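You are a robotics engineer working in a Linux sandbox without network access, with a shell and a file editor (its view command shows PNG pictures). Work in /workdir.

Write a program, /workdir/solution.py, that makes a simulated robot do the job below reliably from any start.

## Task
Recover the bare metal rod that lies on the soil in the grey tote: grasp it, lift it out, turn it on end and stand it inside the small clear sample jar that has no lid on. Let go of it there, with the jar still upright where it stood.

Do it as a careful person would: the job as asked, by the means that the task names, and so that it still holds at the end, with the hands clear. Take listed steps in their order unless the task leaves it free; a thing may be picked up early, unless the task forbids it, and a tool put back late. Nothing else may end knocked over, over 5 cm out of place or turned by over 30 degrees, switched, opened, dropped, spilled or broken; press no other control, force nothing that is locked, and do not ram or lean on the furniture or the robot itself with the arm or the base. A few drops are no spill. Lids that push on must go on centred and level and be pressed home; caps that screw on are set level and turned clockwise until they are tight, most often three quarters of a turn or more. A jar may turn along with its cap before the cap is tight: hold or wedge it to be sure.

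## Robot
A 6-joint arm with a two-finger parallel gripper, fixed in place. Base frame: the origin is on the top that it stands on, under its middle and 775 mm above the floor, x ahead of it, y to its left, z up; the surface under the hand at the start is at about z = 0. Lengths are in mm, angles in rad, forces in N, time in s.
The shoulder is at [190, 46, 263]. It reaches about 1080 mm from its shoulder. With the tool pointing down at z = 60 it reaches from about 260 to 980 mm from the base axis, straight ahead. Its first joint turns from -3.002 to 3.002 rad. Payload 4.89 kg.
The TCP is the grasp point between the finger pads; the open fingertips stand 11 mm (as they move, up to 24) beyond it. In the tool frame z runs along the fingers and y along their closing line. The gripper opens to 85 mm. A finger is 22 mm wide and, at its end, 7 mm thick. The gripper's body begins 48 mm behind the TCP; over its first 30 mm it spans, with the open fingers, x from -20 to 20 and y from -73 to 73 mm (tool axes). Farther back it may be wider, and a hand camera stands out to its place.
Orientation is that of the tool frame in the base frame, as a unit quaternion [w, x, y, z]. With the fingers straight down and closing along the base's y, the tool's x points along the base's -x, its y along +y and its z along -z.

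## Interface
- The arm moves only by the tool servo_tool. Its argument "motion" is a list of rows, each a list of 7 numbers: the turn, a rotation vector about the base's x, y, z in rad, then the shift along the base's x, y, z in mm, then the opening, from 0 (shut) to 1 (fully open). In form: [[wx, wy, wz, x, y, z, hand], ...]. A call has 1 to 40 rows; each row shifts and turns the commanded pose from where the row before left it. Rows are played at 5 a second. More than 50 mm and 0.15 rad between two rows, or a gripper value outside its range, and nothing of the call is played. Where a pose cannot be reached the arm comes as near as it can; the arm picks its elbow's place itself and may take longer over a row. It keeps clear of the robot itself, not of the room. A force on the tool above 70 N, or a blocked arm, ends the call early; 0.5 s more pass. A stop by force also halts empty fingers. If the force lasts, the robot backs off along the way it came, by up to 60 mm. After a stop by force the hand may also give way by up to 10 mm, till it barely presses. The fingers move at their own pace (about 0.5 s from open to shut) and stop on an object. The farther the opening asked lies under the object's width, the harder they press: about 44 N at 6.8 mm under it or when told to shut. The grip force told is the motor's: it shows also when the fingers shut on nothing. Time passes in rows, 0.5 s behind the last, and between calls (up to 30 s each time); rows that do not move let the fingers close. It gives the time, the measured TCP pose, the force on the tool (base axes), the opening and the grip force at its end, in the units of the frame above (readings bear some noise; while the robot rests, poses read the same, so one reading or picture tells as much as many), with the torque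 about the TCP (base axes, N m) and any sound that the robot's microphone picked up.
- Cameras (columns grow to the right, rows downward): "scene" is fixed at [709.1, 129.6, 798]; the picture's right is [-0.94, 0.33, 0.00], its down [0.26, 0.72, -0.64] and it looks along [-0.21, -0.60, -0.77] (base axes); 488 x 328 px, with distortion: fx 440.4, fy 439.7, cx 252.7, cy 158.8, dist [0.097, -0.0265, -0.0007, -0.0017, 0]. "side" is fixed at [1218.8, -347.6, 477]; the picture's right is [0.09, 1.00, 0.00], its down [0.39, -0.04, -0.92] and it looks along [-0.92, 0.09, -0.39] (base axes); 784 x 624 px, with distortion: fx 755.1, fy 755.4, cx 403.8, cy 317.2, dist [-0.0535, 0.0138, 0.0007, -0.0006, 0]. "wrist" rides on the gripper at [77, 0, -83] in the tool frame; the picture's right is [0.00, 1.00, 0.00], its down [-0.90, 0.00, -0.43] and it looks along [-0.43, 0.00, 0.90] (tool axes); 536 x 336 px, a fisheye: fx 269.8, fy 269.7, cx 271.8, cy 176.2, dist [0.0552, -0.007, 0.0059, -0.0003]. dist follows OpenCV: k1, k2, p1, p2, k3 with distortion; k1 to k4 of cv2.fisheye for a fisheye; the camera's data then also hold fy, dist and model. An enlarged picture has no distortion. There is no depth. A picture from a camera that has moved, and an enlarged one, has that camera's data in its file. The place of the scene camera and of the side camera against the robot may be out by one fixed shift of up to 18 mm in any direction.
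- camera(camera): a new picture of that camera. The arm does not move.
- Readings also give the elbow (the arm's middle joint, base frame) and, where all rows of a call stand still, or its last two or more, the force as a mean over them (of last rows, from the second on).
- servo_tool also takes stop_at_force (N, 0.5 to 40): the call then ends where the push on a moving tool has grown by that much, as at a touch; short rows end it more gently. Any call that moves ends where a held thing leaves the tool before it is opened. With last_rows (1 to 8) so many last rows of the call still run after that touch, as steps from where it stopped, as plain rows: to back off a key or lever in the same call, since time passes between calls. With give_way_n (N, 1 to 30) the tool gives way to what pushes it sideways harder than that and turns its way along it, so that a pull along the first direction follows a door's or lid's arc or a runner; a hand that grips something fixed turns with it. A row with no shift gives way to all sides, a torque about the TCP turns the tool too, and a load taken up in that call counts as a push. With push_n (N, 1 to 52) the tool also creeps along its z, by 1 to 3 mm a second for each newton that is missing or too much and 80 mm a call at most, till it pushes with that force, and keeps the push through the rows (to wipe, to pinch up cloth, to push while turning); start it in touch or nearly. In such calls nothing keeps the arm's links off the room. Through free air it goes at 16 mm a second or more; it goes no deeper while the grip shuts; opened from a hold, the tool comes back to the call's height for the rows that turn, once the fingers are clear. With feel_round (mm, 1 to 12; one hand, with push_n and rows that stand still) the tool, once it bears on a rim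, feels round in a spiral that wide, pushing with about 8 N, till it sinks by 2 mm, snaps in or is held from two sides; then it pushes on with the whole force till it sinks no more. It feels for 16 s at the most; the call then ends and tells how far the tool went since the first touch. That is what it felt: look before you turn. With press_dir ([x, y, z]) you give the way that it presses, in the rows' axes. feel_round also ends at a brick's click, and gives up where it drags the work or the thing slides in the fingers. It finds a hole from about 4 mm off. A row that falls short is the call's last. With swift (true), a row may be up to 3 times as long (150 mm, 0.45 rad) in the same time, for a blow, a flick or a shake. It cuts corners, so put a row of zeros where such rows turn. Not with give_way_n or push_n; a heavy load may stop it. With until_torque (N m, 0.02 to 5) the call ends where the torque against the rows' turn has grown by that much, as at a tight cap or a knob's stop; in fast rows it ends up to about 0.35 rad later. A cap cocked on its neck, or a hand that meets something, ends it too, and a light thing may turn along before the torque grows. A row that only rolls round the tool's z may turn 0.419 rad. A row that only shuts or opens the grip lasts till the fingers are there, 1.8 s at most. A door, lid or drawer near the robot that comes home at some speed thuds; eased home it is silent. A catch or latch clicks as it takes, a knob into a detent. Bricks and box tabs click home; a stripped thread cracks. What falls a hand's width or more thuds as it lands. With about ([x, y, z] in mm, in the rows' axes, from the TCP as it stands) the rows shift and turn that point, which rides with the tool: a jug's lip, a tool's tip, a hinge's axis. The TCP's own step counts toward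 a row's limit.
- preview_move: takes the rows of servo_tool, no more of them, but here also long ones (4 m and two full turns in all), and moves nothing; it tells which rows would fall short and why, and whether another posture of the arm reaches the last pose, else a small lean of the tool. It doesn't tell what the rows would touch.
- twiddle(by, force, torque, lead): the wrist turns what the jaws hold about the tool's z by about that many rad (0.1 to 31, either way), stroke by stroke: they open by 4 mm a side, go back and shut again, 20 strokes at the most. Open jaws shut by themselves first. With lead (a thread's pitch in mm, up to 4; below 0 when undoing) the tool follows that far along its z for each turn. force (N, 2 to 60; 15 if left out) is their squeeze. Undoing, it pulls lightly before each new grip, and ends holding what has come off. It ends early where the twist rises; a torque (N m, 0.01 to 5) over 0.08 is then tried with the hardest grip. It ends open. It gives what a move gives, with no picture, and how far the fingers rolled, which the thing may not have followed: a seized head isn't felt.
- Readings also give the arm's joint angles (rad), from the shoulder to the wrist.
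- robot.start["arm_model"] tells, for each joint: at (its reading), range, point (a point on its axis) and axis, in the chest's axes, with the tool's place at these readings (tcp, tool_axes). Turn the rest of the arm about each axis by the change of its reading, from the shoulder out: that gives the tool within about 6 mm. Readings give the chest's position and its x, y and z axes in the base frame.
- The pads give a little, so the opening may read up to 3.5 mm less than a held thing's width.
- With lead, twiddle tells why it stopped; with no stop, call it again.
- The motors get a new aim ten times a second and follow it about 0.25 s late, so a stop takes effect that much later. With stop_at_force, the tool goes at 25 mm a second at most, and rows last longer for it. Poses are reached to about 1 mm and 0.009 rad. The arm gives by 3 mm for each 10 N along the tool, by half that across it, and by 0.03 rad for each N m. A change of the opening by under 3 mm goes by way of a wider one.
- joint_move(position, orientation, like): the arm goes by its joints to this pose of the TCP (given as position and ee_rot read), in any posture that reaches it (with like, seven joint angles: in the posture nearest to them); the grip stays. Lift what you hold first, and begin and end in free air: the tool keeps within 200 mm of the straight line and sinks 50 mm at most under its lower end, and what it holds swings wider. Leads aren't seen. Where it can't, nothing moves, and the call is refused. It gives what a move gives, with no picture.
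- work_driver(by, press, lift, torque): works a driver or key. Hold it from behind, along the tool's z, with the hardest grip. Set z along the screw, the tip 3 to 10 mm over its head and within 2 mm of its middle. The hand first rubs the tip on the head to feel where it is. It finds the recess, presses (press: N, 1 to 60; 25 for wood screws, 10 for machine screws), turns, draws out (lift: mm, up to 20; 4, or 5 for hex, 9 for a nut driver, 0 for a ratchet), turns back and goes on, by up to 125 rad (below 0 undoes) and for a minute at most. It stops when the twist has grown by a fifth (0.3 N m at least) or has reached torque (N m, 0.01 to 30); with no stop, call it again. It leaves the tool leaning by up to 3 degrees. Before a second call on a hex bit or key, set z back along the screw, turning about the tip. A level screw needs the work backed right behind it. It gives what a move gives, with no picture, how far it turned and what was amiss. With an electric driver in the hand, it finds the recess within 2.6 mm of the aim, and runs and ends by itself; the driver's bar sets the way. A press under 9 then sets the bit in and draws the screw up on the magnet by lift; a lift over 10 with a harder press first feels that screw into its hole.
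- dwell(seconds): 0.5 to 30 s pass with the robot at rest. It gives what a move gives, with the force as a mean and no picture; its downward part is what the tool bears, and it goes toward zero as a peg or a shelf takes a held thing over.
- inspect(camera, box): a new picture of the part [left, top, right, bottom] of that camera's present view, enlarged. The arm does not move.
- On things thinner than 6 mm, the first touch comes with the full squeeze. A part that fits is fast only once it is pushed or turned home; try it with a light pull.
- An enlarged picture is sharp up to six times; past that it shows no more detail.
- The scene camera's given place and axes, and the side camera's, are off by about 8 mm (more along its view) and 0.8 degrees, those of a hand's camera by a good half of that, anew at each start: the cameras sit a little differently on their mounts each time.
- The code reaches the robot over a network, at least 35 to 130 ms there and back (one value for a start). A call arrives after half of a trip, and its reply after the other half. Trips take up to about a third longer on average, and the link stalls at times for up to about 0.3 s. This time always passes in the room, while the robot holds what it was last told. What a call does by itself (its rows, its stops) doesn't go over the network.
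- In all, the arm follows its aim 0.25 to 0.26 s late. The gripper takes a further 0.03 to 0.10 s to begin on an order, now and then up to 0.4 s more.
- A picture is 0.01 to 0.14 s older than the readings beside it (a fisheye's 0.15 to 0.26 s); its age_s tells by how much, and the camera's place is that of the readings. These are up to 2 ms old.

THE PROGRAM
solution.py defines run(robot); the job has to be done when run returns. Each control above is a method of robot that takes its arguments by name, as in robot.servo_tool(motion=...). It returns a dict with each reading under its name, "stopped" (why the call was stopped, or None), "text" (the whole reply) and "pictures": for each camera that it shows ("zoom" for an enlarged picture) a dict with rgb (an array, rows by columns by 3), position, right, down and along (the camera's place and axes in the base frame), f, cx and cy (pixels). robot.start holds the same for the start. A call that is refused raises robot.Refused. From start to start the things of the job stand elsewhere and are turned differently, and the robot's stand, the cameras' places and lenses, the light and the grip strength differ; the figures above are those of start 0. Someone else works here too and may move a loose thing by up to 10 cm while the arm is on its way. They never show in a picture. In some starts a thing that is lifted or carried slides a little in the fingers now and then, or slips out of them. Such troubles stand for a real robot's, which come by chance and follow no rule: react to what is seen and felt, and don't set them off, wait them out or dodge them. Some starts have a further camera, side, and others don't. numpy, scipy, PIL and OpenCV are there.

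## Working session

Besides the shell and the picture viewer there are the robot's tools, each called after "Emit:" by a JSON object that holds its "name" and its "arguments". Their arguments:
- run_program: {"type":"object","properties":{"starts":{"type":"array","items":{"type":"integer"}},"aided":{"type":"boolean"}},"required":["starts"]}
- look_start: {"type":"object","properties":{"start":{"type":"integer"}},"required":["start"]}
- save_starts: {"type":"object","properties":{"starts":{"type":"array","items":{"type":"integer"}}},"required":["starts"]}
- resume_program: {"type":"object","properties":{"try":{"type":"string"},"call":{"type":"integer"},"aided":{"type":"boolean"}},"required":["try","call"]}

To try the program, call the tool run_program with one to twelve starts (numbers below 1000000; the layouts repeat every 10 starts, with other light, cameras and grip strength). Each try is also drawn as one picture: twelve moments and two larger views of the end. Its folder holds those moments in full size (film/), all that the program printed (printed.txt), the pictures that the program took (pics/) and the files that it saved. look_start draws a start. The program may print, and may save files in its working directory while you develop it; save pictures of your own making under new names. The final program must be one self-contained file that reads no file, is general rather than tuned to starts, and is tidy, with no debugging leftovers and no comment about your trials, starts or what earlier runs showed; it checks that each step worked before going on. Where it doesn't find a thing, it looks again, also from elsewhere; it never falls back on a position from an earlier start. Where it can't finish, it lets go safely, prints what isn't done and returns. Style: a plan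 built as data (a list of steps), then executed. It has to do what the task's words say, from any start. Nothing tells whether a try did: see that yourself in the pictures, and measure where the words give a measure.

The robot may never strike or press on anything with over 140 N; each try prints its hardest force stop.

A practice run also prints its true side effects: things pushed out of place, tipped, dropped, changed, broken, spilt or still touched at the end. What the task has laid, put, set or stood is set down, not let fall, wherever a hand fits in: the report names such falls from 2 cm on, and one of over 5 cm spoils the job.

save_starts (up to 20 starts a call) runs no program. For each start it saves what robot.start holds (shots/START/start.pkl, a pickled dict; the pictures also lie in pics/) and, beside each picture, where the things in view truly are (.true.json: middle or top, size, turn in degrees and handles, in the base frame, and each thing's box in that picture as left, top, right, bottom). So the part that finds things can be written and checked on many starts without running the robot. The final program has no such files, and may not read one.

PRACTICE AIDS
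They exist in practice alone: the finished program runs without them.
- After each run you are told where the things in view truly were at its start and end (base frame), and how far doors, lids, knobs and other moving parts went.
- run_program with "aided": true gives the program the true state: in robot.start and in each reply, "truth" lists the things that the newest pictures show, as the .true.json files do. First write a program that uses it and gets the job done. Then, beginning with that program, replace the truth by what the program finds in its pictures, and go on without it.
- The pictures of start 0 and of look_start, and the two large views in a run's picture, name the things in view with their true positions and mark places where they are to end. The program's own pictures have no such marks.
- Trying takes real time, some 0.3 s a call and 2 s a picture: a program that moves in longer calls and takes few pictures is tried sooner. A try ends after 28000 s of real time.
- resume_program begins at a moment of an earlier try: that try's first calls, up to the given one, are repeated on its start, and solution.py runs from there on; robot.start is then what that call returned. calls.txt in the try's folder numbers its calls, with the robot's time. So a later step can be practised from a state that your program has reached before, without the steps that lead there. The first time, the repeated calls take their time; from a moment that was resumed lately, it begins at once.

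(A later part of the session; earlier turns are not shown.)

```bash
cd /workdir; cat dev/build.sh; wc -l dev/*.py solution.py; cat runs/005_start9/trace.txt
```

```text
#!/bin/sh
cd /workdir
if [ "$1" = final ]; then cat dev/p1_see.py dev/p2_act.py > solution.py; else cat dev/p1_see.py dev/p2_act.py dev/p3_dbg.py $2 > solution.py; fi
python3 -c "import ast;ast.parse(open('solution.py').read())"
   61 dev/base.py
   16 dev/mont.py
  344 dev/p1_see.py
  512 dev/p2_act.py
   43 dev/p3_dbg.py
   28 dev/t.py
   36 dev/test_fit.py
   17 dev/test_spot.py
   51 dev/v1.py
   52 dev/v2.py
  899 solution.py
 2059 total
== find the jar
      truth [([725.0, -205.0, 82.0], 17.0, 88), ([816.0, -685.0, 47.0], -64.0, 0)]
       spot_collars [(0.08, [811.0, -702.0, 78.0]), (0.02, [1085.0, -628.0, 78.0])]
    3 t4.0 rows 15 at [753.1, -651.1, 285.1] w 85.2 F [-0.4, -0.1, 0.5] 
       spot_collars [(0.16, [815.0, -686.0, 78.0])]
       collar (array([ 817.5, -686.3,   76.5]), 72)
== calibrate the hand camera
    7 t8.1 rows 16 at [787.4, -661.7, 183.8] w 85.2 F [-0.6, 0.4, -0.6] 
       spot_collars [(0.18, [815.0, -686.0, 78.0])]
       collar (array([ 817.5, -685.2,   76.9]), 72)
     10 would fall short: row 3, 4, 5, 6, 7, 8, 9, 10, 12, 14 (row 3: joint 3 at its end (1 is at the shoulder); short by 2.0 mm and 0.052 rad; another postur
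     11 would fall short: row 3, 4, 5, 6, 7, 8, 10 (row 3: joint 3 at its end (1 is at the shoulder); short by 0.0 mm and 0.105 rad; another posture of the ar
     12 would fall short: row 3, 4, 5, 6, 7, 8, 10 (row 3: joint 3 at its end (1 is at the shoulder); short by 1.0 mm and 0.105 rad; another posture of the ar
    14 t12.8 rows 17 at [770.9, -648.5, 208.3] w 85.2 F [-0.8, 0.6, 0.4] 
       spot_collars [(0.17, [815.0, -684.0, 78.0])]
       collar (array([ 817.7, -686.5,   76.4]), 68)
       mount [ 0.6  0.4 -1. ] [ 3.5 -0.2 -2. ] jar [ 816.8 -685.1   76.7] misfit 0.10
== find the rod
       spot_rods [(0.22, [319.0, -32.0, 15.0]), (0.21, [711.0, -219.0, 50.0]), (0.14, [423.0, -592.0, 85.0]), (0.13, [981.0, -813.0, 15.0])]
       fit_rod [302.1 -27.2  -2.3] ax [73.8 65.2 17.5] q [41.]
       fit_rod [306.6 -27.5   4.8] ax [-77.9 -62.2  -8.2] q [42.]
       fit_rod [ 721.1 -213.8   79.2] ax [-31.2  94.8  -5.6] q [78.]
       fit_rod [ 724.3 -212.8   90.7] ax [ 35.  -93.7   0.7] q [135.]
    21 t19.4 rows 15 at [651.2, -190.0, 297.5] w 85.2 F [-0.4, 0.0, 0.0] 
       spot_rods [(0.17, [727.0, -207.0, 85.0]), (0.11, [640.0, -385.0, 50.0]), (0.1, [753.0, -480.0, 85.0]), (0.1, [708.0, -436.0, 85.0])]
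       fit_rod [ 729.2 -204.8   76.7] ax [-45.6  89.   -2.6] q [76.]
       fit_rod [ 725.9 -204.5   82.7] ax [ 38.6 -92.2   0.7] q [129.]
== choose a hold
== measure the rod
    26 t23.8 rows 14 at [787.5, -238.6, 204.2] w 85.2 F [0.9, 0.3, -0.1] 
       fit_rod [ 725.3 -203.4   83.1] ax [ 36.8 -92.9   4.4] q [123. 135.]
    29 t26.1 rows 7 at [747.0, -257.1, 155.9] w 43.0 F [-0.8, 0.3, 0.0] 
       fit_rod [ 725.3 -203.4   83. ] ax [ 36.8 -92.9   4.5] q [122. 135. 123.]
== grasp the rod
    32 t27.8 rows 3 at [746.6, -256.1, 155.8] w 43.0 F [0.6, 0.0, -0.8] 
    33 t30.8 rows 12 at [746.3, -255.8, 99.9] w 43.0 F [0.1, 0.2, 0.5] 
    34 t33.1 rows 6 at [746.3, -255.7, 99.4] w 25.2 F [0.7, 0.1, -0.3] 
      held [30.4 -0.  50.2] [-70.5   0.  -70.9] foot [ 702.  -143.3   80.1]
== lift the rod
    35 t34.8 rows 6 at [747.2, -256.1, 139.7] w 25.2 F [0.2, 0.2, -0.5] 
      truth [([727.0, -205.0, 122.0], 17.0, 87), ([816.0, -685.0, 47.0], -64.0, 0)]
       fit_rod [ 726.5 -202.8  122.1] ax [ 36.6 -92.9   5.8] q [106.]
      held [30.3  0.5 51.6] [-69.7  -0.2 -71.7] foot [ 702.9 -142.9  118.4]
== turn the rod on end
    38 t36.3 rows 3 at [747.2, -256.2, 139.6] w 25.2 F [-0.1, 0.7, -1.0] 
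    39 t40.1 rows 16 at [746.6, -256.9, 267.2] w 25.2 F [-0.8, -0.1, -0.7] 
      held [30.3  0.5 51.6] [-69.7  -0.2 -71.7] foot [ 752.5 -269.7  144.5]
== carry the rod to the jar
    40 t43.7 rows 15 at [719.6, -644.6, 266.8] w 25.2 F [0.8, -0.7, -1.1] 
      truth [([733.0, -651.0, 210.0], 8.0, 1), ([816.0, -685.0, 47.0], -64.0, 0)]
       spot_collars [(0.05, [815.0, -685.0, 78.0])]
       collar (array([ 816.9, -684.9,   77.4]), 41)
    43 t45.5 rows 5 at [776.6, -669.1, 253.1] w 25.2 F [0.1, 1.0, -0.6] 
      held [30.3  0.5 51.6] [-69.7  -0.2 -71.7] foot [ 789.8 -674.6  130.5]
== line the rod up with the jar
      truth [([790.0, -675.0, 197.0], 8.0, 1), ([816.0, -685.0, 47.0], -64.0, 0)]
       spot_collars [(0.12, [817.0, -685.0, 78.0])]
       collar (array([ 817.2, -685.2,   76.9]), 60)
       fit_rod [ 790.4 -674.7  195.6] ax [ -1.6   1.7 100. ] q [93.]
    47 t47.5 rows 5 at [804.0, -679.7, 225.8] w 25.2 F [0.9, -0.8, -0.9] 
      truth [([816.0, -685.0, 169.0], 8.0, 2), ([816.0, -685.0, 47.0], -64.0, 0)]
       spot_collars [(0.07, [817.0, -685.0, 78.0])]
       collar (array([ 817.3, -685.1,   76.5]), 62)
       fit_rod [ 817.4 -684.5  168. ] ax [  0.6  -0.2 100. ] q [88.]
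      held [29.1  0.3 52. ] [-68.7   0.6 -72.7] foot [ 817.  -684.4  103.5]
== lower the rod into the jar
    51 t52.9 rows 22 at [804.3, -680.3, 125.2] w 25.2 F [-0.7, 0.3, 0.6] stopped in row 22: the force on the tool changed by as much as was asked; the commanded pose now lies on the r
      truth [([817.0, -685.0, 69.0], 8.0, 2), ([816.0, -685.0, 47.0], -64.0, 0)]
       spot_collars [(0.12, [813.0, -683.0, 78.0])]
       collar (array([ 816.9, -684.9,   76.3]), 55)
      held [29.1  0.3 52. ] [-68.7   0.6 -72.7] foot [ 817.3 -685.     2.9]
== let go
    54 t54.8 rows 4 at [804.3, -680.2, 125.1] w 60.1 F [0.3, 0.5, 0.1] 
    55 t57.0 rows 8 at [753.5, -658.9, 183.3] w 60.1 F [0.1, -0.3, 0.2] 
== check that the rod stands in the jar
    57 t58.7 rows 5 at [728.1, -610.1, 228.7] w 60.1 F [0.2, -1.5, 0.2] 
      truth [([815.0, -684.0, 68.0], 8.0, 0), ([816.0, -685.0, 47.0], -64.0, 0)]
       spot_collars [(0.11, [815.0, -685.0, 78.0])]
       collar (array([ 817.6, -685.9,   76.5]), 59)
       fit_rod [ 818.1 -686.1   67.6] ax [-5.3  4.5 99.8] q [79.]
```

```bash
cd /workdir; cat dev/p1_see.py
```

```text
"""Take the bare metal rod out of the tote and stand it in the open sample jar.

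The hand camera is first calibrated on the red collar of the jar.  The rod is then
gripped near one end with the tool slanted by 45 degrees, so that a quarter turn about
the closing line of the fingers stands it on end with the tool still pointing down.
Lengths are in mm, angles in rad, forces in N; all places are in the base frame.
"""
from collections import namedtuple
from itertools import chain, product

import cv2
import numpy as np
from scipy.ndimage import gaussian_filter1d, maximum_filter
from scipy.optimize import least_squares
from scipy.spatial.transform import Rotation

UP = np.array([0.0, 0.0, 1.0])

# The jar: heights over the bench, and the red collar round its neck.
JAR_LIP_Z = 93.0
JAR_FLOOR_Z = 3.5
COLLAR_Z = 78.0
COLLAR_RADIUS = 25.5
COLLAR_THICKNESS = 1.2

# The rod: places along it count from its middle toward its thick head.
ROD_HALF = 64.5
HEAD_RADIUS = 12.6
SHAFT_RADIUS = 8.95
ROD_SIDES = ([(s, SHAFT_RADIUS) for s in range(-51, 22, 10)]
             + [(s, HEAD_RADIUS) for s in (39, 47, 55)])
ROD_ENDS = [(-ROD_HALF, SHAFT_RADIUS), (ROD_HALF, HEAD_RADIUS)]

Rod = namedtuple("Rod", "middle axis")


# ---------------------------------------------------------------- geometry

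def unit(v):
    return np.asarray(v, float) / np.linalg.norm(v)


def level(v):
    """The horizontal part of a vector."""
    return np.array([v[0], v[1], 0.0])


def heading(v):
    return float(np.arctan2(v[1], v[0]))


def toward(angle):
    return np.array([np.cos(angle), np.sin(angle), 0.0])


def wrap(angle):
    return (angle + np.pi) % (2 * np.pi) - np.pi


def turn(rotvec):
    return Rotation.from_rotvec(rotvec).as_matrix()


def rotvec(matrix):
    return Rotation.from_matrix(matrix).as_rotvec()


class View:
    """A picture with its camera.  `mount` corrects the camera's place and axes."""

    def __init__(self, picture, mount=np.zeros(6)):
        self.picture = picture
        axes = np.column_stack([picture[k] for k in ("right", "down", "along")])
        self.origin = np.asarray(picture["position"], float) + axes @ mount[:3]
        self.axes = axes @ turn(mount[3:])
        self.height, self.width = picture["rgb"].shape[:2]

    def project(self, points):
        pic = self.picture
        x, y, z = np.moveaxis((points - self.origin) @ self.axes, -1, 0)
        k = pic.get("dist", np.zeros(5))
        r = np.hypot(x, y) + 1e-9
        angle = np.arctan2(r, z)
        if pic.get("model") == "fisheye":
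            scale = angle * np.polyval([k[3], k[2], k[1], k[0], 1], angle ** 2) / r
            a, b = x * scale, y * scale
        else:
            a, b = x / np.maximum(z, 0.3 * r), y / np.maximum(z, 0.3 * r)
            r2 = a * a + b * b
            scale = np.polyval([k[4], k[1], k[0], 1], r2)
            a, b = (a * scale + 2 * k[2] * a * b + k[3] * (r2 + 2 * a * a),
                    b * scale + 2 * k[3] * a * b + k[2] * (r2 + 2 * b * b))
        pixels = np.stack([pic["f"] * a + pic["cx"], pic.get("fy", pic["f"]) * b + pic["cy"]], -1)
        pixels[angle > (1.3 if pic.get("model") == "fisheye" else 1.0)] = -1e4
        return pixels

    def rays(self, pixels):
        """Lines of sight through pixels of an enlarged (undistorted) picture."""
        pic = self.picture
        plane = (pixels - [pic["cx"], pic["cy"]]) / pic["f"]
        return np.column_stack([plane, np.ones(len(plane))]) @ self.axes.T

    def sample(self, image, points):
        """The image's values at a 2-d array of points; NaN outside the picture."""
        pixels = self.project(points).astype(np.float32)
        return cv2.remap(image, pixels[..., 0], pixels[..., 1], cv2.INTER_LINEAR,
                         borderValue=np.nan)

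    def brightness(self):
        return np.log(self.picture["rgb"].astype(np.float32).mean(2) + 6)

    def redness(self):
        rgb = cv2.GaussianBlur(self.picture["rgb"].astype(np.float32), (0, 0), 0.6)
        return np.log((rgb[..., 0] + 6) / (rgb[..., 1] + 6))


# ---------------------------------------------------------------- spotting things

def plan_grid(middle, reach, cell, angle=0.0):
    """A square of level points round `middle`; its columns run along `angle`."""
    steps = np.arange(-reach, reach + cell / 2, cell)
    return (middle + steps[None, :, None] * toward(angle)
            + steps[:, None, None] * toward(angle + np.pi / 2))


def shifted(image, columns, rows):
    """The image as read that many cells farther on."""
    move = np.float32([[1, 0, -columns], [0, 1, -rows]])
    return cv2.warpAffine(image, move, image.shape[::-1], borderValue=np.nan)


def mean_of_lowest(maps, count):
    """High only where nearly all of the maps are; what is unseen counts as zero."""
    return np.sort(np.nan_to_num(np.array(maps)), axis=0)[:count].mean(0)


def peaks(score, least, apart):
    return zip(*np.nonzero((score > least) & (score == maximum_filter(score, apart))))


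def spot_collars(view, near, reach):
    """(score, place) of thin red circles of the collar's size, the best first."""
    cell = 2.0
    grid = plan_grid(level(near) + COLLAR_Z * UP, reach, cell)
    red = cv2.GaussianBlur(view.sample(view.redness(), grid), (5, 5), 0.8)
    sectors = []
    for angle in np.arange(20) * np.pi / 10:
        inside, on, outside = (shifted(red, *(toward(angle)[:2] * radius / cell))
                               for radius in COLLAR_RADIUS + np.array([-9.5, -1.8, 6.0]))
        sectors.append(on - np.maximum(inside, outside))
    score = mean_of_lowest(sectors, 15)
    return sorted(((score[p], grid[p]) for p in peaks(score, 0.015, 21)), key=lambda c: -c[0])


def spot_rods(view, near, reach):
    """(score, rod) of level grey bars of the rod's size on red-brown ground, the best first."""
    cell = 3.0
    redness = view.redness()
    redness = np.minimum(redness, np.percentile(redness, 85))
    found = []
    for height, angle in product((15, 50, 85), np.arange(24) * np.pi / 24):
        grid = plan_grid(level(near) + height * UP, reach, cell, angle)
        red = view.sample(redness, grid)
        bar = cv2.sepFilter2D(red, -1, np.full(13, 1 / 13), np.full(3, 1 / 3))
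        patch = cv2.sepFilter2D(red, -1, np.full(5, 1 / 5), np.full(3, 1 / 3))
        contrasts = [shifted(bar, along, across) - shifted(bar, along, 0)
                     for along in (-14, 0, 14) for across in (-7, 7)]
        contrasts += [shifted(patch, 25 * end, 0) - shifted(patch, 18 * end, 0) for end in (-1, 1)]
        score = mean_of_lowest(contrasts, 4)
        found += [(score[p], Rod(grid[p], toward(angle))) for p in peaks(score, 0.04, 15)]
    best = []
    for score, rod in sorted(found, key=lambda c: -c[0]):
        sight = unit(rod.middle - view.origin)
        if all(np.linalg.norm(np.cross(other.middle - view.origin, sight)) > 40 for _, other in best):
            best.append((score, rod))
    return best


# ---------------------------------------------------------------- measuring the jar

def collar_edge(view, middle, span):
    """Pixels on the outer edge of the red collar, sought within `span` of its place."""
    spokes = np.array([toward(a) for a in np.arange(72) * np.pi / 36])
    radii = COLLAR_RADIUS + np.arange(-span - 2, span + 2, 0.1)
    profiles = view.sample(view.redness(), middle + spokes[:, None] * radii[:, None])
    seen = ~np.isnan(profiles).any(1)
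    if not seen.any():
        return np.zeros((0, 2))
    red = np.median(np.sort(profiles[seen], axis=1)[:, -18])
    edge = []
    for spoke, profile in zip(spokes[seen], profiles[seen]):
        ground = np.median(profile[-15:])
        over = np.nonzero(profile > (red + ground) / 2)[0]
        if red - ground > 0.12 and len(over) >= 8:
            edge.append(middle + spoke * (radii[over[-1]] + 0.05))
    return view.project(np.reshape(edge, (-1, 3)))


def collar_misfit(view, pixels, middle):
    """How far each edge pixel lies outside the outline of a collar at `middle`."""
    rays = view.rays(pixels)
    gaps = []
    for z in middle[2] + np.array([-0.5, 0.5]) * COLLAR_THICKNESS:
        hits = view.origin + rays * ((z - view.origin[2]) / rays[:, 2])[:, None]
        gaps.append(np.linalg.norm((hits - middle)[:, :2], axis=1) - COLLAR_RADIUS)
    return np.minimum(*gaps)


def fit_collar(view, guess):
    """The collar's middle and its edge pixels in an enlarged picture, or None."""
    middle = np.array(guess, float)
    for span in (7, 4, 2.5):
        pixels = collar_edge(view, middle, span)
        if len(pixels) < 30:
            return None
        fit = least_squares(lambda m: collar_misfit(view, pixels, m), middle,
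                            loss="cauchy", f_scale=span / 12)
        middle = fit.x
    good = np.abs(fit.fun) < 0.45
    if good.sum() < 36 or abs(middle[2] - COLLAR_Z) > 25:
        return None
    return middle, pixels[good]


def fit_mount(sightings, guess):
    """Solve for the hand camera's mounting error from several views of the collar.

    Returns the correction, the collar's middle and the misfit of the worst view.
    """
    doubt = np.array([5.0] * 3 + [0.008] * 3)

    def misfits(x):
        return [collar_misfit(View(picture, x[:6] * doubt), pixels, x[6:])
                for picture, pixels in sightings]

    def residuals(x):
        return np.concatenate([m / 0.3 for m in misfits(x)] + [x[:6], [(x[8] - COLLAR_Z) / 3]])

    x = least_squares(residuals, np.r_[np.zeros(6), guess]).x
    return x[:6] * doubt, x[6:], max(np.median(np.abs(m)) for m in misfits(x))


# ---------------------------------------------------------------- measuring the rod

Piece = namedtuple("Piece", "point tangent normal length")


def rod_outline(rod, eye):
    """Short straight pieces of the rod's outline as it is seen from `eye`."""
    sight = rod.middle - eye
    sight -= rod.axis * (sight @ rod.axis)
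    away, across = unit(sight), unit(np.cross(rod.axis, sight))
    pieces = []
    for along, radius in ROD_SIDES:
        lean = radius / np.linalg.norm(sight)
        for side in (-1, 1):
            normal = side * across * np.sqrt(1 - lean ** 2) - away * lean
            point = rod.middle + along * rod.axis + radius * normal
            pieces.append(Piece(point, rod.axis, normal, 9.0))
    for along, radius in ROD_ENDS:
        middle, outward = rod.middle + along * rod.axis, np.sign(along) * rod.axis
        bulge = away if (eye - middle) @ outward > 0 else -away
        for angle in (-0.7, 0.0, 0.7):
            point = middle + radius * (np.cos(angle) * bulge + np.sin(angle) * across)
            tangent = np.cos(angle) * across - np.sin(angle) * bulge
            normal = unit(np.cross(tangent, point - eye))
            pieces.append(Piece(point, tangent, normal * np.sign(normal @ outward), 4.5))
    return pieces


def edge_evidence(view, pieces, offsets):
    """For each piece, how much each offset along its normal looks like the rod's edge.

    The edge is a sharp step in brightness; beyond it the ground is redder and rougher.
    """
    step = offsets[1] - offsets[0]
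    lengthwise = np.linspace(-0.5, 0.5, 25)[:, None, None]
    points = np.concatenate([p.point + lengthwise * p.length * p.tangent + offsets[:, None] * p.normal
                             for p in pieces])
    bright, red = (view.sample(image, points).reshape(len(pieces), 25, -1)
                   for image in (view.brightness(), view.redness()))
    rough = np.log(np.abs(bright[:, 2:] - bright[:, :-2]).mean(1) + 0.03)

    def rise(profiles, width):
        n = max(1, round(width / step))
        kernel = np.r_[-np.ones(n), 0, np.ones(n)][None] / n
        return cv2.sepFilter2D(profiles, -1, kernel, np.ones(1), borderType=cv2.BORDER_REPLICATE)

    evidence = (np.tanh(np.abs(rise(bright.mean(1), 0.4)) / 0.35)
                + np.tanh(np.maximum(rise(red.mean(1), 2.0), 0) / 0.12)
                + np.tanh(np.maximum(rise(rough, 1.5), 0) / 1.2))
    return np.nan_to_num(evidence)


def fit_rod(views, guess, doubt):
    """Fit the rod's outline to enlarged pictures.

    Each row of `doubt` is a way in which the guess may be off by one standard deviation:
    a shift (3 numbers) and a turn about the rod's middle (3 numbers).  Returns the rod
    and, for each view, how clearly its outline shows there.
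    """
    rng = np.random.default_rng(0)
    rod, total = guess, np.zeros(len(doubt))
    offsets = np.arange(-14, 14.01, 0.1)
    for spread, blur in ((1.0, 1.0), (0.4, 0.4), (0.15, 0.15)):
        outlines = [rod_outline(rod, view.origin) for view in views]
        evidence = np.concatenate([edge_evidence(v, o, offsets) for v, o in zip(views, outlines)])
        smooth = gaussian_filter1d(evidence, blur / 0.1, axis=1)
        motion = np.array([np.r_[p.normal, np.cross(p.point - rod.middle, p.normal)]
                           for outline in outlines for p in outline]) @ doubt.T
        rows = np.arange(len(motion))

        def read(table, trials):
            place = np.rint((trials @ motion.T - offsets[0]) / 0.1).astype(int)
            return table[rows, np.clip(place, 0, len(offsets) - 1)]

        trials = rng.normal(0, 1.3 * spread, (12000, len(doubt)))
        for _ in range(12):
            merit = read(smooth, trials).sum(1) - 0.15 * ((total + trials) ** 2).sum(1)
            elite = trials[np.argsort(-merit)[:60]]
            jitter = rng.multivariate_normal(np.zeros(len(doubt)), 0.5 * np.cov(elite.T), 1500)
            trials = np.vstack([elite, elite[rng.integers(60, size=1500)] + jitter])
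        total += elite[0]
        change = total @ doubt
        rod = Rod(guess.middle + change[:3], turn(change[3:]) @ guess.axis)
    clarity = read(evidence, elite[:1])[0] - evidence.mean(1)
    return rod, clarity.reshape(len(views), -1).mean(1)


def free_doubt(rod, shift, angle, depth, sight=UP):
    """The ways in which a loose rod may differ from a guess made along `sight`."""
    sight, none = unit(sight), np.zeros(3)
    across = unit(np.cross(sight, rod.axis))
    return np.array([np.r_[shift * across, none], np.r_[shift * rod.axis, none],
                     np.r_[depth * sight, none], np.r_[none, angle * across],
                     np.r_[none, angle * np.cross(rod.axis, across)]])


def held_doubt(rod, pads, closing):
    """The ways in which a rod may have slid or swung between the pads."""
    none = np.zeros(3)
    aside = np.cross(closing, rod.axis)
    swings = [np.r_[np.cross(w, rod.middle - pads), w] for w in (0.06 * closing, 0.025 * aside)]
    return np.array([np.r_[5 * rod.axis, none], np.r_[2 * aside, none], np.r_[closing, none], *swings])
```

```bash
cd /workdir; cat dev/p2_act.py; cat dev/p3_dbg.py
```

```text
# ---------------------------------------------------------------- the cameras

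class Eyes:
    """Takes pictures and finds the jar and the rod in them."""

    CLEAR = 0.62    # a rod's outline counts as seen from this clarity on

    def __init__(self, robot):
        self.robot = robot
        self.mount = np.zeros(6)
        self.fixed = [name for name in robot.start["pictures"] if name != "wrist"]
        scene = View(robot.start["pictures"]["scene"])
        sight = scene.axes[:, 2]
        self.work_area = scene.origin - sight * scene.origin[2] / sight[2]

    def view(self, camera, picture):
        return View(picture, self.mount) if camera == "wrist" else View(picture)

    def wide(self, camera):
        return self.view(camera, self.robot.camera(camera=camera)["pictures"][camera])

    def enlarged(self, camera, wide, points, margin):
        """An enlarged picture that holds the points, with `margin` mm round them."""
        offsets = margin * np.vstack([wide.axes.T[:2], -wide.axes.T[:2]])
        pixels = wide.project(np.reshape(points, (-1, 1, 3)) + offsets).reshape(-1, 2)
        size = np.array([wide.width, wide.height])
        low, high = np.clip(pixels.min(0), 0, size), np.clip(pixels.max(0), 0, size)
        half = np.clip((high - low).max(), 50, size.min()) / 2
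        middle = np.clip((low + high) / 2, half, size - half)
        box = [int(v) for v in np.r_[middle - half, middle + half]]
        return self.view(camera, self.robot.inspect(camera=camera, box=box)["pictures"]["zoom"])

    def enlarged_rod(self, camera, wide, rod, margin):
        ends = rod.middle + np.outer([-ROD_HALF, ROD_HALF], rod.axis)
        return self.enlarged(camera, wide, ends, margin)

    def collar(self, near, reach, wide=None):
        """The collar's middle and a sighting of it by the hand camera, or None."""
        wide = wide or self.wide("wrist")
        for _, place in spot_collars(wide, near, reach)[:3]:
            close = self.enlarged("wrist", wide, place, 42)
            fit = fit_collar(close, place)
            if fit:
                return fit[0], (close.picture, fit[1])
        return None

    def lying_rod(self, camera, near, reach):
        """The lying rod and the enlarged picture that shows it, or None."""
        wide = self.wide(camera)
        for _, bar in spot_rods(wide, near, reach)[:4]:
            close = self.enlarged_rod(camera, wide, bar, 30)
            doubt = free_doubt(bar, 4, 0.1, 25, bar.middle - close.origin)
            fits = [fit_rod([close], Rod(bar.middle, way * bar.axis), doubt) for way in (1, -1)]
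            rod, clarity = max(fits, key=lambda fit: fit[1][0])
            if clarity[0] > 1.25 * self.CLEAR:
                return rod, close
        return None

    def jar_hints(self):
        for camera in self.fixed:
            for _, place in spot_collars(self.wide(camera), self.work_area, 700)[:2]:
                yield place

    def rod_hints(self):
        for camera in self.fixed:
            found = self.lying_rod(camera, self.work_area, 600)
            if found:
                yield found[0].middle

    def sweep(self):
        """Places spread over the work area, to look at when no fixed camera helps."""
        spread = [np.zeros(3)] + [280 * toward(a) for a in np.arange(6) * np.pi / 3]
        return [self.work_area + offset + COLLAR_Z * UP for offset in spread]


# ---------------------------------------------------------------- the arm

FULL_OPENING = 85.0
POINTING_DOWN = np.diag([1.0, -1.0, -1.0])


def tool_axes(yaw, lean, roll=0.0):
    """The tool with its camera side toward `yaw` and its fingers leaning that way."""
    return turn(yaw * UP) @ turn([0, -lean, 0]) @ POINTING_DOWN @ turn([0, 0, roll])


def yaw_and_swing(place, axes):
    """Splits an orientation into a yaw that the last joint can reach and a swing."""
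    whole = Rotation.from_matrix(axes @ POINTING_DOWN)
    _, _, z, w = whole.as_quat()
    inward = heading(place) + np.pi
    yaw = inward + wrap(2 * np.arctan2(z, w) - inward)
    return np.r_[yaw, rotvec(turn(-yaw * UP) @ whole.as_matrix())]


class Setback(Exception):
    """A step did not work; the plan goes on from the step `resume`, or ends if that is None."""

    def __init__(self, reason, resume=None):
        super().__init__(reason)
        self.resume = resume


class Arm:
    """Moves the tool and keeps its last readings."""

    def __init__(self, robot):
        self.robot = robot
        self.opening = FULL_OPENING
        self.read(robot.start)

    def read(self, reply):
        w, x, y, z = reply["ee_rot"]
        self.place = np.array(reply["position"], float)
        self.axes = Rotation.from_quat([x, y, z, w]).as_matrix()
        self.width = reply["width"]

    def row(self, spin=np.zeros(3), shift=np.zeros(3)):
        return [*map(float, spin), *map(float, shift), self.opening / FULL_OPENING]

    def rows(self, poses, stride):
        """Rows that lead through the poses (place, axes) on straight lines."""
        rows, place, axes = [], self.place, self.axes
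        for next_place, next_axes in poses:
            first, last = yaw_and_swing(place, axes), yaw_and_swing(next_place, next_axes)
            shift = next_place - place
            count = int(max(np.linalg.norm(shift) / stride, np.linalg.norm(last - first) / 0.11)) + 1
            for between in np.linspace(first, last, count + 1)[1:]:
                now = turn(between[0] * UP) @ turn(between[1:]) @ POINTING_DOWN
                rows.append(self.row(rotvec(now @ axes.T), shift / count))
                axes = now
            place = next_place
        return rows

    def play(self, rows, **options):
        """Plays the rows; tells whether they ran to their end."""
        for first in range(0, len(rows), 40):
            reply = self.robot.servo_tool(motion=rows[first:first + 40], **options)
            self.read(reply)
            if reply["stopped"]:
                return False
        return True

    def can_reach(self, *poses):
        rows = self.rows(poses, 200)
        while len(rows) > 40:
            rows = [self.row(rotvec(turn(b[:3]) @ turn(a[:3])), np.add(a[3:6], b[3:6]))
                    for a, b in zip(rows[::2], rows[1::2] + [self.row()])]
        return "fall short" not in self.robot.preview_move(motion=rows)["text"]

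    def move(self, place, axes, stride=40):
        """A free move that comes to rest; tells whether it arrived."""
        done = self.play(self.rows([(place, axes)], stride) + [self.row()] * 2)
        return done and np.linalg.norm(self.place - place) < 8

    def feel(self, place, force):
        """A slow move that ends at a touch; tells whether it touched."""
        return not self.play(self.rows([(place, self.axes)], 5), stop_at_force=force)

    def rise_to(self, height):
        if self.place[2] < height - 5:
            self.move(level(self.place) + height * UP, self.axes, 25)

    def set_fingers(self, *openings):
        """Takes the fingers through the openings, one after the other."""
        rows = []
        for self.opening in openings:
            rows.append(self.row())
        self.play(rows + [self.row()])


# ---------------------------------------------------------------- the job

SLANT = np.pi / 4                       # between the tool and the held rod
FINGER_CORNER = np.array([-11, 0, 23.3])  # lowest point of a slanted finger, in the tool frame
FREE_Z = 180.0                          # above this the empty hand clears all on the bench
CARRY_Z = 145.0                         # height of the rod's foot on its way to the jar

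# Where to hold the rod: at which end (+1 is the head), how far from the middle, the
# radius there, and how far the fingers reach under the axis.
Hold = namedtuple("Hold", "end along radius depth")
HOLDS = [Hold(+1, 49.0, HEAD_RADIUS, 9.5), Hold(-1, 47.0, SHAFT_RADIUS, 6.5)]

# How to face a place: the tool's outward lean, its roll, and the place in the tool frame.
Stance = namedtuple("Stance", "lean roll target")
OVERVIEW = Stance(0.35, 0.0, (0, 0, 220))
OVERVIEW_HOLDING = Stance(SLANT, 0.0, (20, 0, 290))
CALIBRATION = [Stance(0.35, -1.4, (0, 0, 115)), Stance(0.35, 1.4, (0, 0, 115)),
               Stance(SLANT, 0.0, (50, 0, 135))]


def pad_point(hold):
    """Where the rod's axis passes between the pads, in the tool frame."""
    return FINGER_CORNER + hold.depth * np.array([np.sin(SLANT), 0, -np.cos(SLANT)])


def grasp_pose(rod, hold):
    """The tool's pose for that hold; the camera is on top, on the side of the free end."""
    free = -hold.end * rod.axis
    axes = tool_axes(heading(free), SLANT + np.arcsin(free[2]))
    return rod.middle - hold.along * free - axes @ pad_point(hold), axes


class Job:
    """The steps of the plan and what they have learned so far."""

    def __init__(self, robot):
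        self.arm, self.eyes = Arm(robot), Eyes(robot)
        self.jar = None         # the middle of the jar's collar
        self.sighting = None    # the picture in which the jar was last measured
        self.rod = None         # the rod as it lay
        self.rod_views = []
        self.tote = None        # a place in the tote
        self.hold = None
        self.failed_holds = []
        self.held = None        # the rod in the tool frame, while it is in the hand

    # -- helpers

    def go(self, place, axes, stride=40):
        arrived = self.arm.move(place, axes, stride)
        self.check_grip()
        if not arrived:
            raise Setback("the arm was held up", "carry the rod to the jar" if self.held else "find the rod")

    def face(self, place, stance):
        """Points the hand camera at a place; tells whether the arm can do so."""
        if np.linalg.norm(place[:2]) < 400:
            return False
        for lean in (stance.lean, stance.lean + 0.25, stance.lean + 0.5):
            axes = tool_axes(heading(place) + np.pi, -lean, stance.roll)
            tcp = place - axes @ stance.target
            tcp[2] = max(tcp[2], FREE_Z)
            if self.arm.can_reach((tcp, axes)):
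                self.arm.rise_to(FREE_Z)
                self.go(tcp, axes)
                return True
        return False

    def check_grip(self):
        if self.held and self.arm.width < SHAFT_RADIUS:
            self.rod, self.held = self.rod_in_hand(), None
            raise Setback("the rod slipped out of the fingers", "see where the rod fell")

    def rod_in_hand(self):
        return Rod(self.arm.place + self.arm.axes @ self.held.middle, self.arm.axes @ self.held.axis)

    def foot(self):
        rod = self.rod_in_hand()
        return rod.middle - self.hold.end * ROD_HALF * rod.axis

    def measure_held(self, wide):
        """Updates how the rod sits in the fingers; tells whether it was seen clearly."""
        arm, guess = self.arm, self.rod_in_hand()
        close = self.eyes.enlarged_rod("wrist", wide, guess, 22)
        pads, closing = arm.place + arm.axes @ pad_point(self.hold), arm.axes[:, 1]
        for swing, slide in product((0, -0.2, 0.2, -0.4, -0.6), (0, 10)):
            spin = turn(swing * closing)
            axis = spin @ guess.axis
            trial = Rod(pads + spin @ (guess.middle - pads) - self.hold.end * slide * axis, axis)
            rod, clarity = fit_rod([close], trial, held_doubt(trial, pads, closing))
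            if clarity[0] > self.eyes.CLEAR:
                self.held = Rod(arm.axes.T @ (rod.middle - arm.place), arm.axes.T @ rod.axis)
                return True
        return False

    def upright_pose(self, foot, yaw):
        """The tool's pose that stands the held rod on `foot`, the camera side toward `yaw`."""
        axes = tool_axes(yaw, SLANT - np.pi / 2)
        top = self.hold.end * self.held.axis
        axes = turn(np.cross(axes @ top, UP)) @ axes
        return foot - axes @ (self.held.middle - ROD_HALF * top), axes

    def placing_yaw(self):
        """The hand comes to the jar from the robot's side, a little away from the tote."""
        side = np.sign(np.cross(self.jar, self.tote)[2])
        return heading(self.jar) + np.pi + 0.3 * side

    def search_jar(self, stance):
        known = [] if self.jar is None else [self.jar]
        for place in chain(known, self.eyes.jar_hints(), self.eyes.sweep()):
            found = self.face(place, stance) and self.eyes.collar(place, 260)
            if found:
                self.jar, self.sighting = found
                return
        raise Setback("no open jar was found")

    def add_rod_view(self):
        """Refines the lying rod with a picture from where the hand is now."""
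        self.rod_views.append(self.eyes.enlarged_rod("wrist", self.eyes.wide("wrist"), self.rod, 25))
        rod, clarity = fit_rod(self.rod_views, self.rod, free_doubt(self.rod, 3, 0.08, 8))
        if clarity.min() < self.eyes.CLEAR:
            raise Setback("the rod is no longer where it was seen", "find the rod")
        self.rod = rod

    def rod_stands_in_jar(self):
        """Looks at the jar from the side; tells whether the rod stands in it."""
        if not self.face(self.jar, Stance(SLANT, 0.0, (25, 0, 190))):
            return False
        wide = self.eyes.wide("wrist")
        found = self.eyes.collar(self.jar, 130, wide)
        if not found:
            return False
        self.jar = found[0]
        guess = Rod(level(self.jar) + (JAR_FLOOR_Z + ROD_HALF) * UP, self.hold.end * UP)
        close = self.eyes.enlarged_rod("wrist", wide, guess, 35)
        doubt = np.array([[5, 0, 0, 0, 0, 0], [0, 5, 0, 0, 0, 0], [0, 0, 1, 0, 0, 0],
                          [0, 0, 0, 0.1, 0, 0], [0, 0, 0, 0, 0.1, 0]])
        return fit_rod([close], guess, doubt)[1][0] > self.eyes.CLEAR

    # -- the steps

    def find_jar(self):
        self.search_jar(OVERVIEW)

    def calibrate(self):
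        sightings = [self.sighting]
        for stance in CALIBRATION:
            found = self.face(self.jar, stance) and self.eyes.collar(self.jar, 70)
            if found:
                sightings.append(found[1])
        mount, jar, misfit = fit_mount(sightings, self.jar)
        if len(sightings) < 3 or misfit > 0.3:
            raise Setback("the views of the jar do not agree", "find the jar")
        self.eyes.mount, self.jar = mount, jar

    def find_rod(self):
        known = [] if self.rod is None else [level(self.rod.middle) + COLLAR_Z * UP]
        for place in chain(known, self.eyes.rod_hints(), self.eyes.sweep()):
            found = self.face(place, OVERVIEW) and self.eyes.lying_rod("wrist", place, 260)
            if found:
                self.rod, self.rod_views = found[0], [found[1]]
                if self.tote is None:
                    self.tote = self.rod.middle
                return
        raise Setback("the rod was not found")

    def choose_hold(self):
        def demerit(hold):
            tcp, axes = grasp_pose(self.rod, hold)
            hand = level(tcp) - np.outer([0, 50, 100, 150], unit(level(axes[:, 2])))
            near_jar = np.linalg.norm(hand - level(self.jar), axis=1).min() < 90
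            return near_jar, self.failed_holds.count(hold)

        for hold in sorted(HOLDS, key=demerit):
            tcp, axes = grasp_pose(self.rod, hold)
            twist = wrap(heading(axes[:, 0]) - heading(tcp) - np.pi)
            if abs(twist) < 2.6 and self.arm.can_reach((tcp + 150 * UP, axes), (tcp, axes)):
                self.hold = hold
                return
        raise Setback("the rod lies out of reach")

    def measure_rod(self):
        yaw = heading(-self.hold.end * self.rod.axis)
        seen_from = self.rod_views[0].origin - self.rod.middle
        other_side = np.sign(np.cross(seen_from, UP) @ self.rod.axis)
        axes = turn(0.35 * other_side * self.rod.axis) @ tool_axes(yaw, 0.4)
        tcp = self.rod.middle - 140 * axes[:, 2]
        tcp[2] = max(tcp[2], FREE_Z)
        if self.arm.can_reach((tcp, axes)):
            self.go(tcp, axes)
            self.add_rod_view()
        tcp, axes = grasp_pose(self.rod, self.hold)
        self.arm.opening = 2 * self.hold.radius + 17
        self.go(level(tcp) + max(tcp[2] + 50, FREE_Z - 25) * UP, axes)
        self.add_rod_view()

    def grasp(self):
        arm, hold = self.arm, self.hold
        tcp, axes = grasp_pose(self.rod, hold)
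        self.go(level(tcp) + arm.place[2] * UP, axes)
        if arm.feel(tcp, 4):
            if arm.place[2] - tcp[2] > hold.depth - 5:
                self.failed_holds.append(hold)
                raise Setback("the fingers met something beside the rod", "find the rod")
            arm.move(arm.place + 1.5 * UP, arm.axes)
        width = 2 * hold.radius
        arm.set_fingers(width + 11, width + 7, width + 3, 0, 0)
        if not width - 4.5 < arm.width < width + 2:
            self.failed_holds.append(hold)
            arm.set_fingers(width + 17)
            raise Setback("the fingers did not close on the rod", "find the rod")
        middle = arm.axes.T @ (self.rod.middle - arm.place) * [1, 0, 1]
        self.held = Rod(middle, unit(arm.axes.T @ self.rod.axis * [1, 0, 1]))

    def lift(self):
        self.go(self.arm.place + 40 * UP, self.arm.axes, 12)
        if not self.measure_held(self.eyes.wide("wrist")):
            self.put_back()
            raise Setback("the rod does not sit well in the fingers", "find the rod")

    def turn_on_end(self):
        foot = level(self.arm.place) + CARRY_Z * UP
        tcp, axes = self.upright_pose(foot, yaw_and_swing(self.arm.place, self.arm.axes)[0])
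        self.go(level(self.arm.place) + max(self.arm.place[2], 135) * UP, self.arm.axes, 25)
        self.go(level(self.arm.place) + tcp[2] * UP, axes)

    def carry(self):
        self.arm.rise_to(self.arm.place[2] + CARRY_Z - self.foot()[2])
        yaw = self.placing_yaw()
        self.go(*self.upright_pose(level(self.jar) + 90 * toward(yaw) + CARRY_Z * UP, yaw), 30)
        found = self.eyes.collar(self.jar, 170)
        if found:
            self.jar = found[0]
        else:
            self.search_jar(OVERVIEW_HOLDING)
        yaw = self.placing_yaw()
        self.go(*self.upright_pose(level(self.jar) + 30 * toward(yaw) + (CARRY_Z - 15) * UP, yaw), 30)

    def aim(self):
        yaw = self.placing_yaw()
        for _ in range(5):
            wide = self.eyes.wide("wrist")
            found = self.eyes.collar(self.jar, 60, wide)
            if not found:
                raise Setback("the jar is no longer where it was seen", "carry the rod to the jar")
            self.jar = found[0]
            if not self.measure_held(wide):
                raise Setback("the held rod was not seen clearly", "carry the rod to the jar")
            foot = self.jar + (JAR_LIP_Z - COLLAR_Z + 12) * UP
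            tilt = np.linalg.norm(level(self.rod_in_hand().axis))
            if np.linalg.norm(level(self.foot() - foot)) < 2.5 and tilt < 0.04:
                return
            self.go(*self.upright_pose(foot, yaw), 15)
        raise Setback("the rod could not be lined up with the jar", "carry the rod to the jar")

    def lower(self):
        arm = self.arm
        floor = self.jar[2] - COLLAR_Z + JAR_FLOOR_Z
        touched = arm.feel(arm.place + level(self.jar - self.foot()) + (floor - 8 - self.foot()[2]) * UP, 3)
        self.check_grip()
        found = self.eyes.collar(self.jar, 40)
        centred = found and np.linalg.norm(level(found[0] - self.foot())) < 14
        if not (touched and centred and self.foot()[2] < floor + 18):
            raise Setback("the rod did not come down on the jar's floor", "carry the rod to the jar")

    def let_go(self):
        arm, width = self.arm, 2 * self.hold.radius
        self.held = None
        arm.set_fingers(width + 3, width + 8, width + 35)
        arm.move(arm.place - 80 * arm.axes[:, 2], arm.axes, 15)

    def check_result(self):
        if not self.rod_stands_in_jar():
            self.rod = Rod(self.jar, UP)
            raise Setback("the rod is not seen standing in the jar", "find the rod")

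    def see_where_rod_fell(self):
        self.arm.set_fingers(FULL_OPENING)
        near_jar = np.linalg.norm(level(self.rod.middle - self.jar)) < 40
        if not (near_jar and self.rod_stands_in_jar()):
            raise Setback("the rod has to be picked up again", "find the rod")

    def put_back(self):
        """Lays the held rod down where it was taken up, and lets go."""
        arm = self.arm
        tcp, axes = grasp_pose(self.rod, self.hold)
        if np.linalg.norm(level(arm.place - tcp)) > 10 or axes[:, 2] @ arm.axes[:, 2] < 0.95:
            arm.rise_to(CARRY_Z + 2 * ROD_HALF)
            arm.move(level(tcp) + arm.place[2] * UP, axes, 30)
            arm.move(level(tcp) + FREE_Z * UP, axes, 25)
        arm.feel(tcp - 3 * UP, 3)
        self.held = None
        arm.set_fingers(2 * self.hold.radius + 17)
        arm.rise_to(FREE_Z)


# ---------------------------------------------------------------- the plan

Step = namedtuple("Step", "name action then", defaults=[None])
PLAN = [
    Step("find the jar", Job.find_jar),
    Step("calibrate the hand camera", Job.calibrate),
    Step("find the rod", Job.find_rod),
    Step("choose a hold", Job.choose_hold),
    Step("measure the rod", Job.measure_rod),
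    Step("grasp the rod", Job.grasp),
    Step("lift the rod", Job.lift),
    Step("turn the rod on end", Job.turn_on_end),
    Step("carry the rod to the jar", Job.carry),
    Step("line the rod up with the jar", Job.aim),
    Step("lower the rod into the jar", Job.lower),
    Step("let go", Job.let_go),
    Step("check that the rod stands in the jar", Job.check_result, then="done"),
    Step("see where the rod fell", Job.see_where_rod_fell, then="done"),
]
MOST_SETBACKS = 14


def run(robot):
    job = Job(robot)
    names = [step.name for step in PLAN] + ["done"]
    index = setbacks = 0
    while index < len(PLAN):
        step = PLAN[index]
        try:
            step.action(job)
            index = names.index(step.then) if step.then else index + 1
        except (Setback, robot.Refused) as trouble:
            print(f"{step.name}: {trouble}")
            setbacks += 1
            resume = getattr(trouble, "resume", None)
            if resume is None or setbacks > MOST_SETBACKS:
                if job.held:
                    job.put_back()
                job.arm.rise_to(FREE_Z)
                print(f"Not done: the rod is not known to stand in the jar (stopped at '{step.name}').")
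                return
            index = names.index(resume)
    print("Done: the rod stands in the jar.")


# ======== development instrumentation
import pickle as _pk
_F = open('trace.txt', 'w'); _LOG = []; _S = {}
np.set_printoptions(precision=1, suppress=True, linewidth=200)
def _t(*a): print(*a, file=_F, flush=True)
class _Spy:
    def __init__(s, r): s._r = r; s.start = r.start; s.Refused = r.Refused; s.n = 0
    def __getattr__(s, k):
        def f(**kw):
            r = getattr(s._r, k)(**kw); s.n += 1
            if r.get('pictures'): _LOG.append((s.n, _S.get('step'), k, kw, r, _S['job'].eyes.mount.copy()))
            if r.get('truth'):
                T = {t['name']: t for t in r['truth']}
                now = [(T[n]['centre'], T[n]['yaw'], T[n]['tilt']) for n in ('thick metal rod', 'sample jar') if n in T]
                if now != _S.get('truth') and k == 'camera': _t('      truth', now); _S['truth'] = now
            if k == 'servo_tool':
                _t(f"    {s.n} t{r['t']} rows {len(kw['motion'])} at {r['position']} w {r['width']} F {r['force']}", (r['stopped'] or '')[:110])
            if k == 'preview_move' and 'short' in r['text']: _t('    ', s.n, r['text'][:150])
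            return r
        return f
def _wrap(f, show):
    def g(*a, **k):
        r = f(*a, **k); _t('      ', show(r)); return r
    return g
fit_rod = _wrap(fit_rod, lambda r: f'fit_rod {r[0].middle} ax {np.round(r[0].axis * 100, 1)} q {np.round(r[1] * 100)}')
fit_collar = _wrap(fit_collar, lambda r: f'collar {r and (r[0], len(r[1]))}')
fit_mount = _wrap(fit_mount, lambda r: f'mount {r[0][:3]} {r[0][3:] * 1000} jar {r[1]} misfit {r[2]:.2f}')
spot_rods = _wrap(spot_rods, lambda r: 'spot_rods ' + str([(round(float(a), 2), b.middle.round().tolist()) for a, b in r[:4]]))
spot_collars = _wrap(spot_collars, lambda r: 'spot_collars ' + str([(round(float(a), 2), b.round().tolist()) for a, b in r[:3]]))
def _step(st):
    def g(job):
        _S['job'] = job; _S['step'] = st.name; _t('==', st.name)
        try: st.action(job)
        except Setback as e: _t('  SETBACK', e); raise
        if job.held: _t('      held', job.held.middle, job.held.axis * 100, 'foot', job.foot())
    return st._replace(action=g)
PLAN = [_step(s) for s in PLAN]
_run = run
def run(robot):
    try: _run(_Spy(robot))
    finally: _pk.dump(_LOG, open('log.pkl', 'wb'))
```

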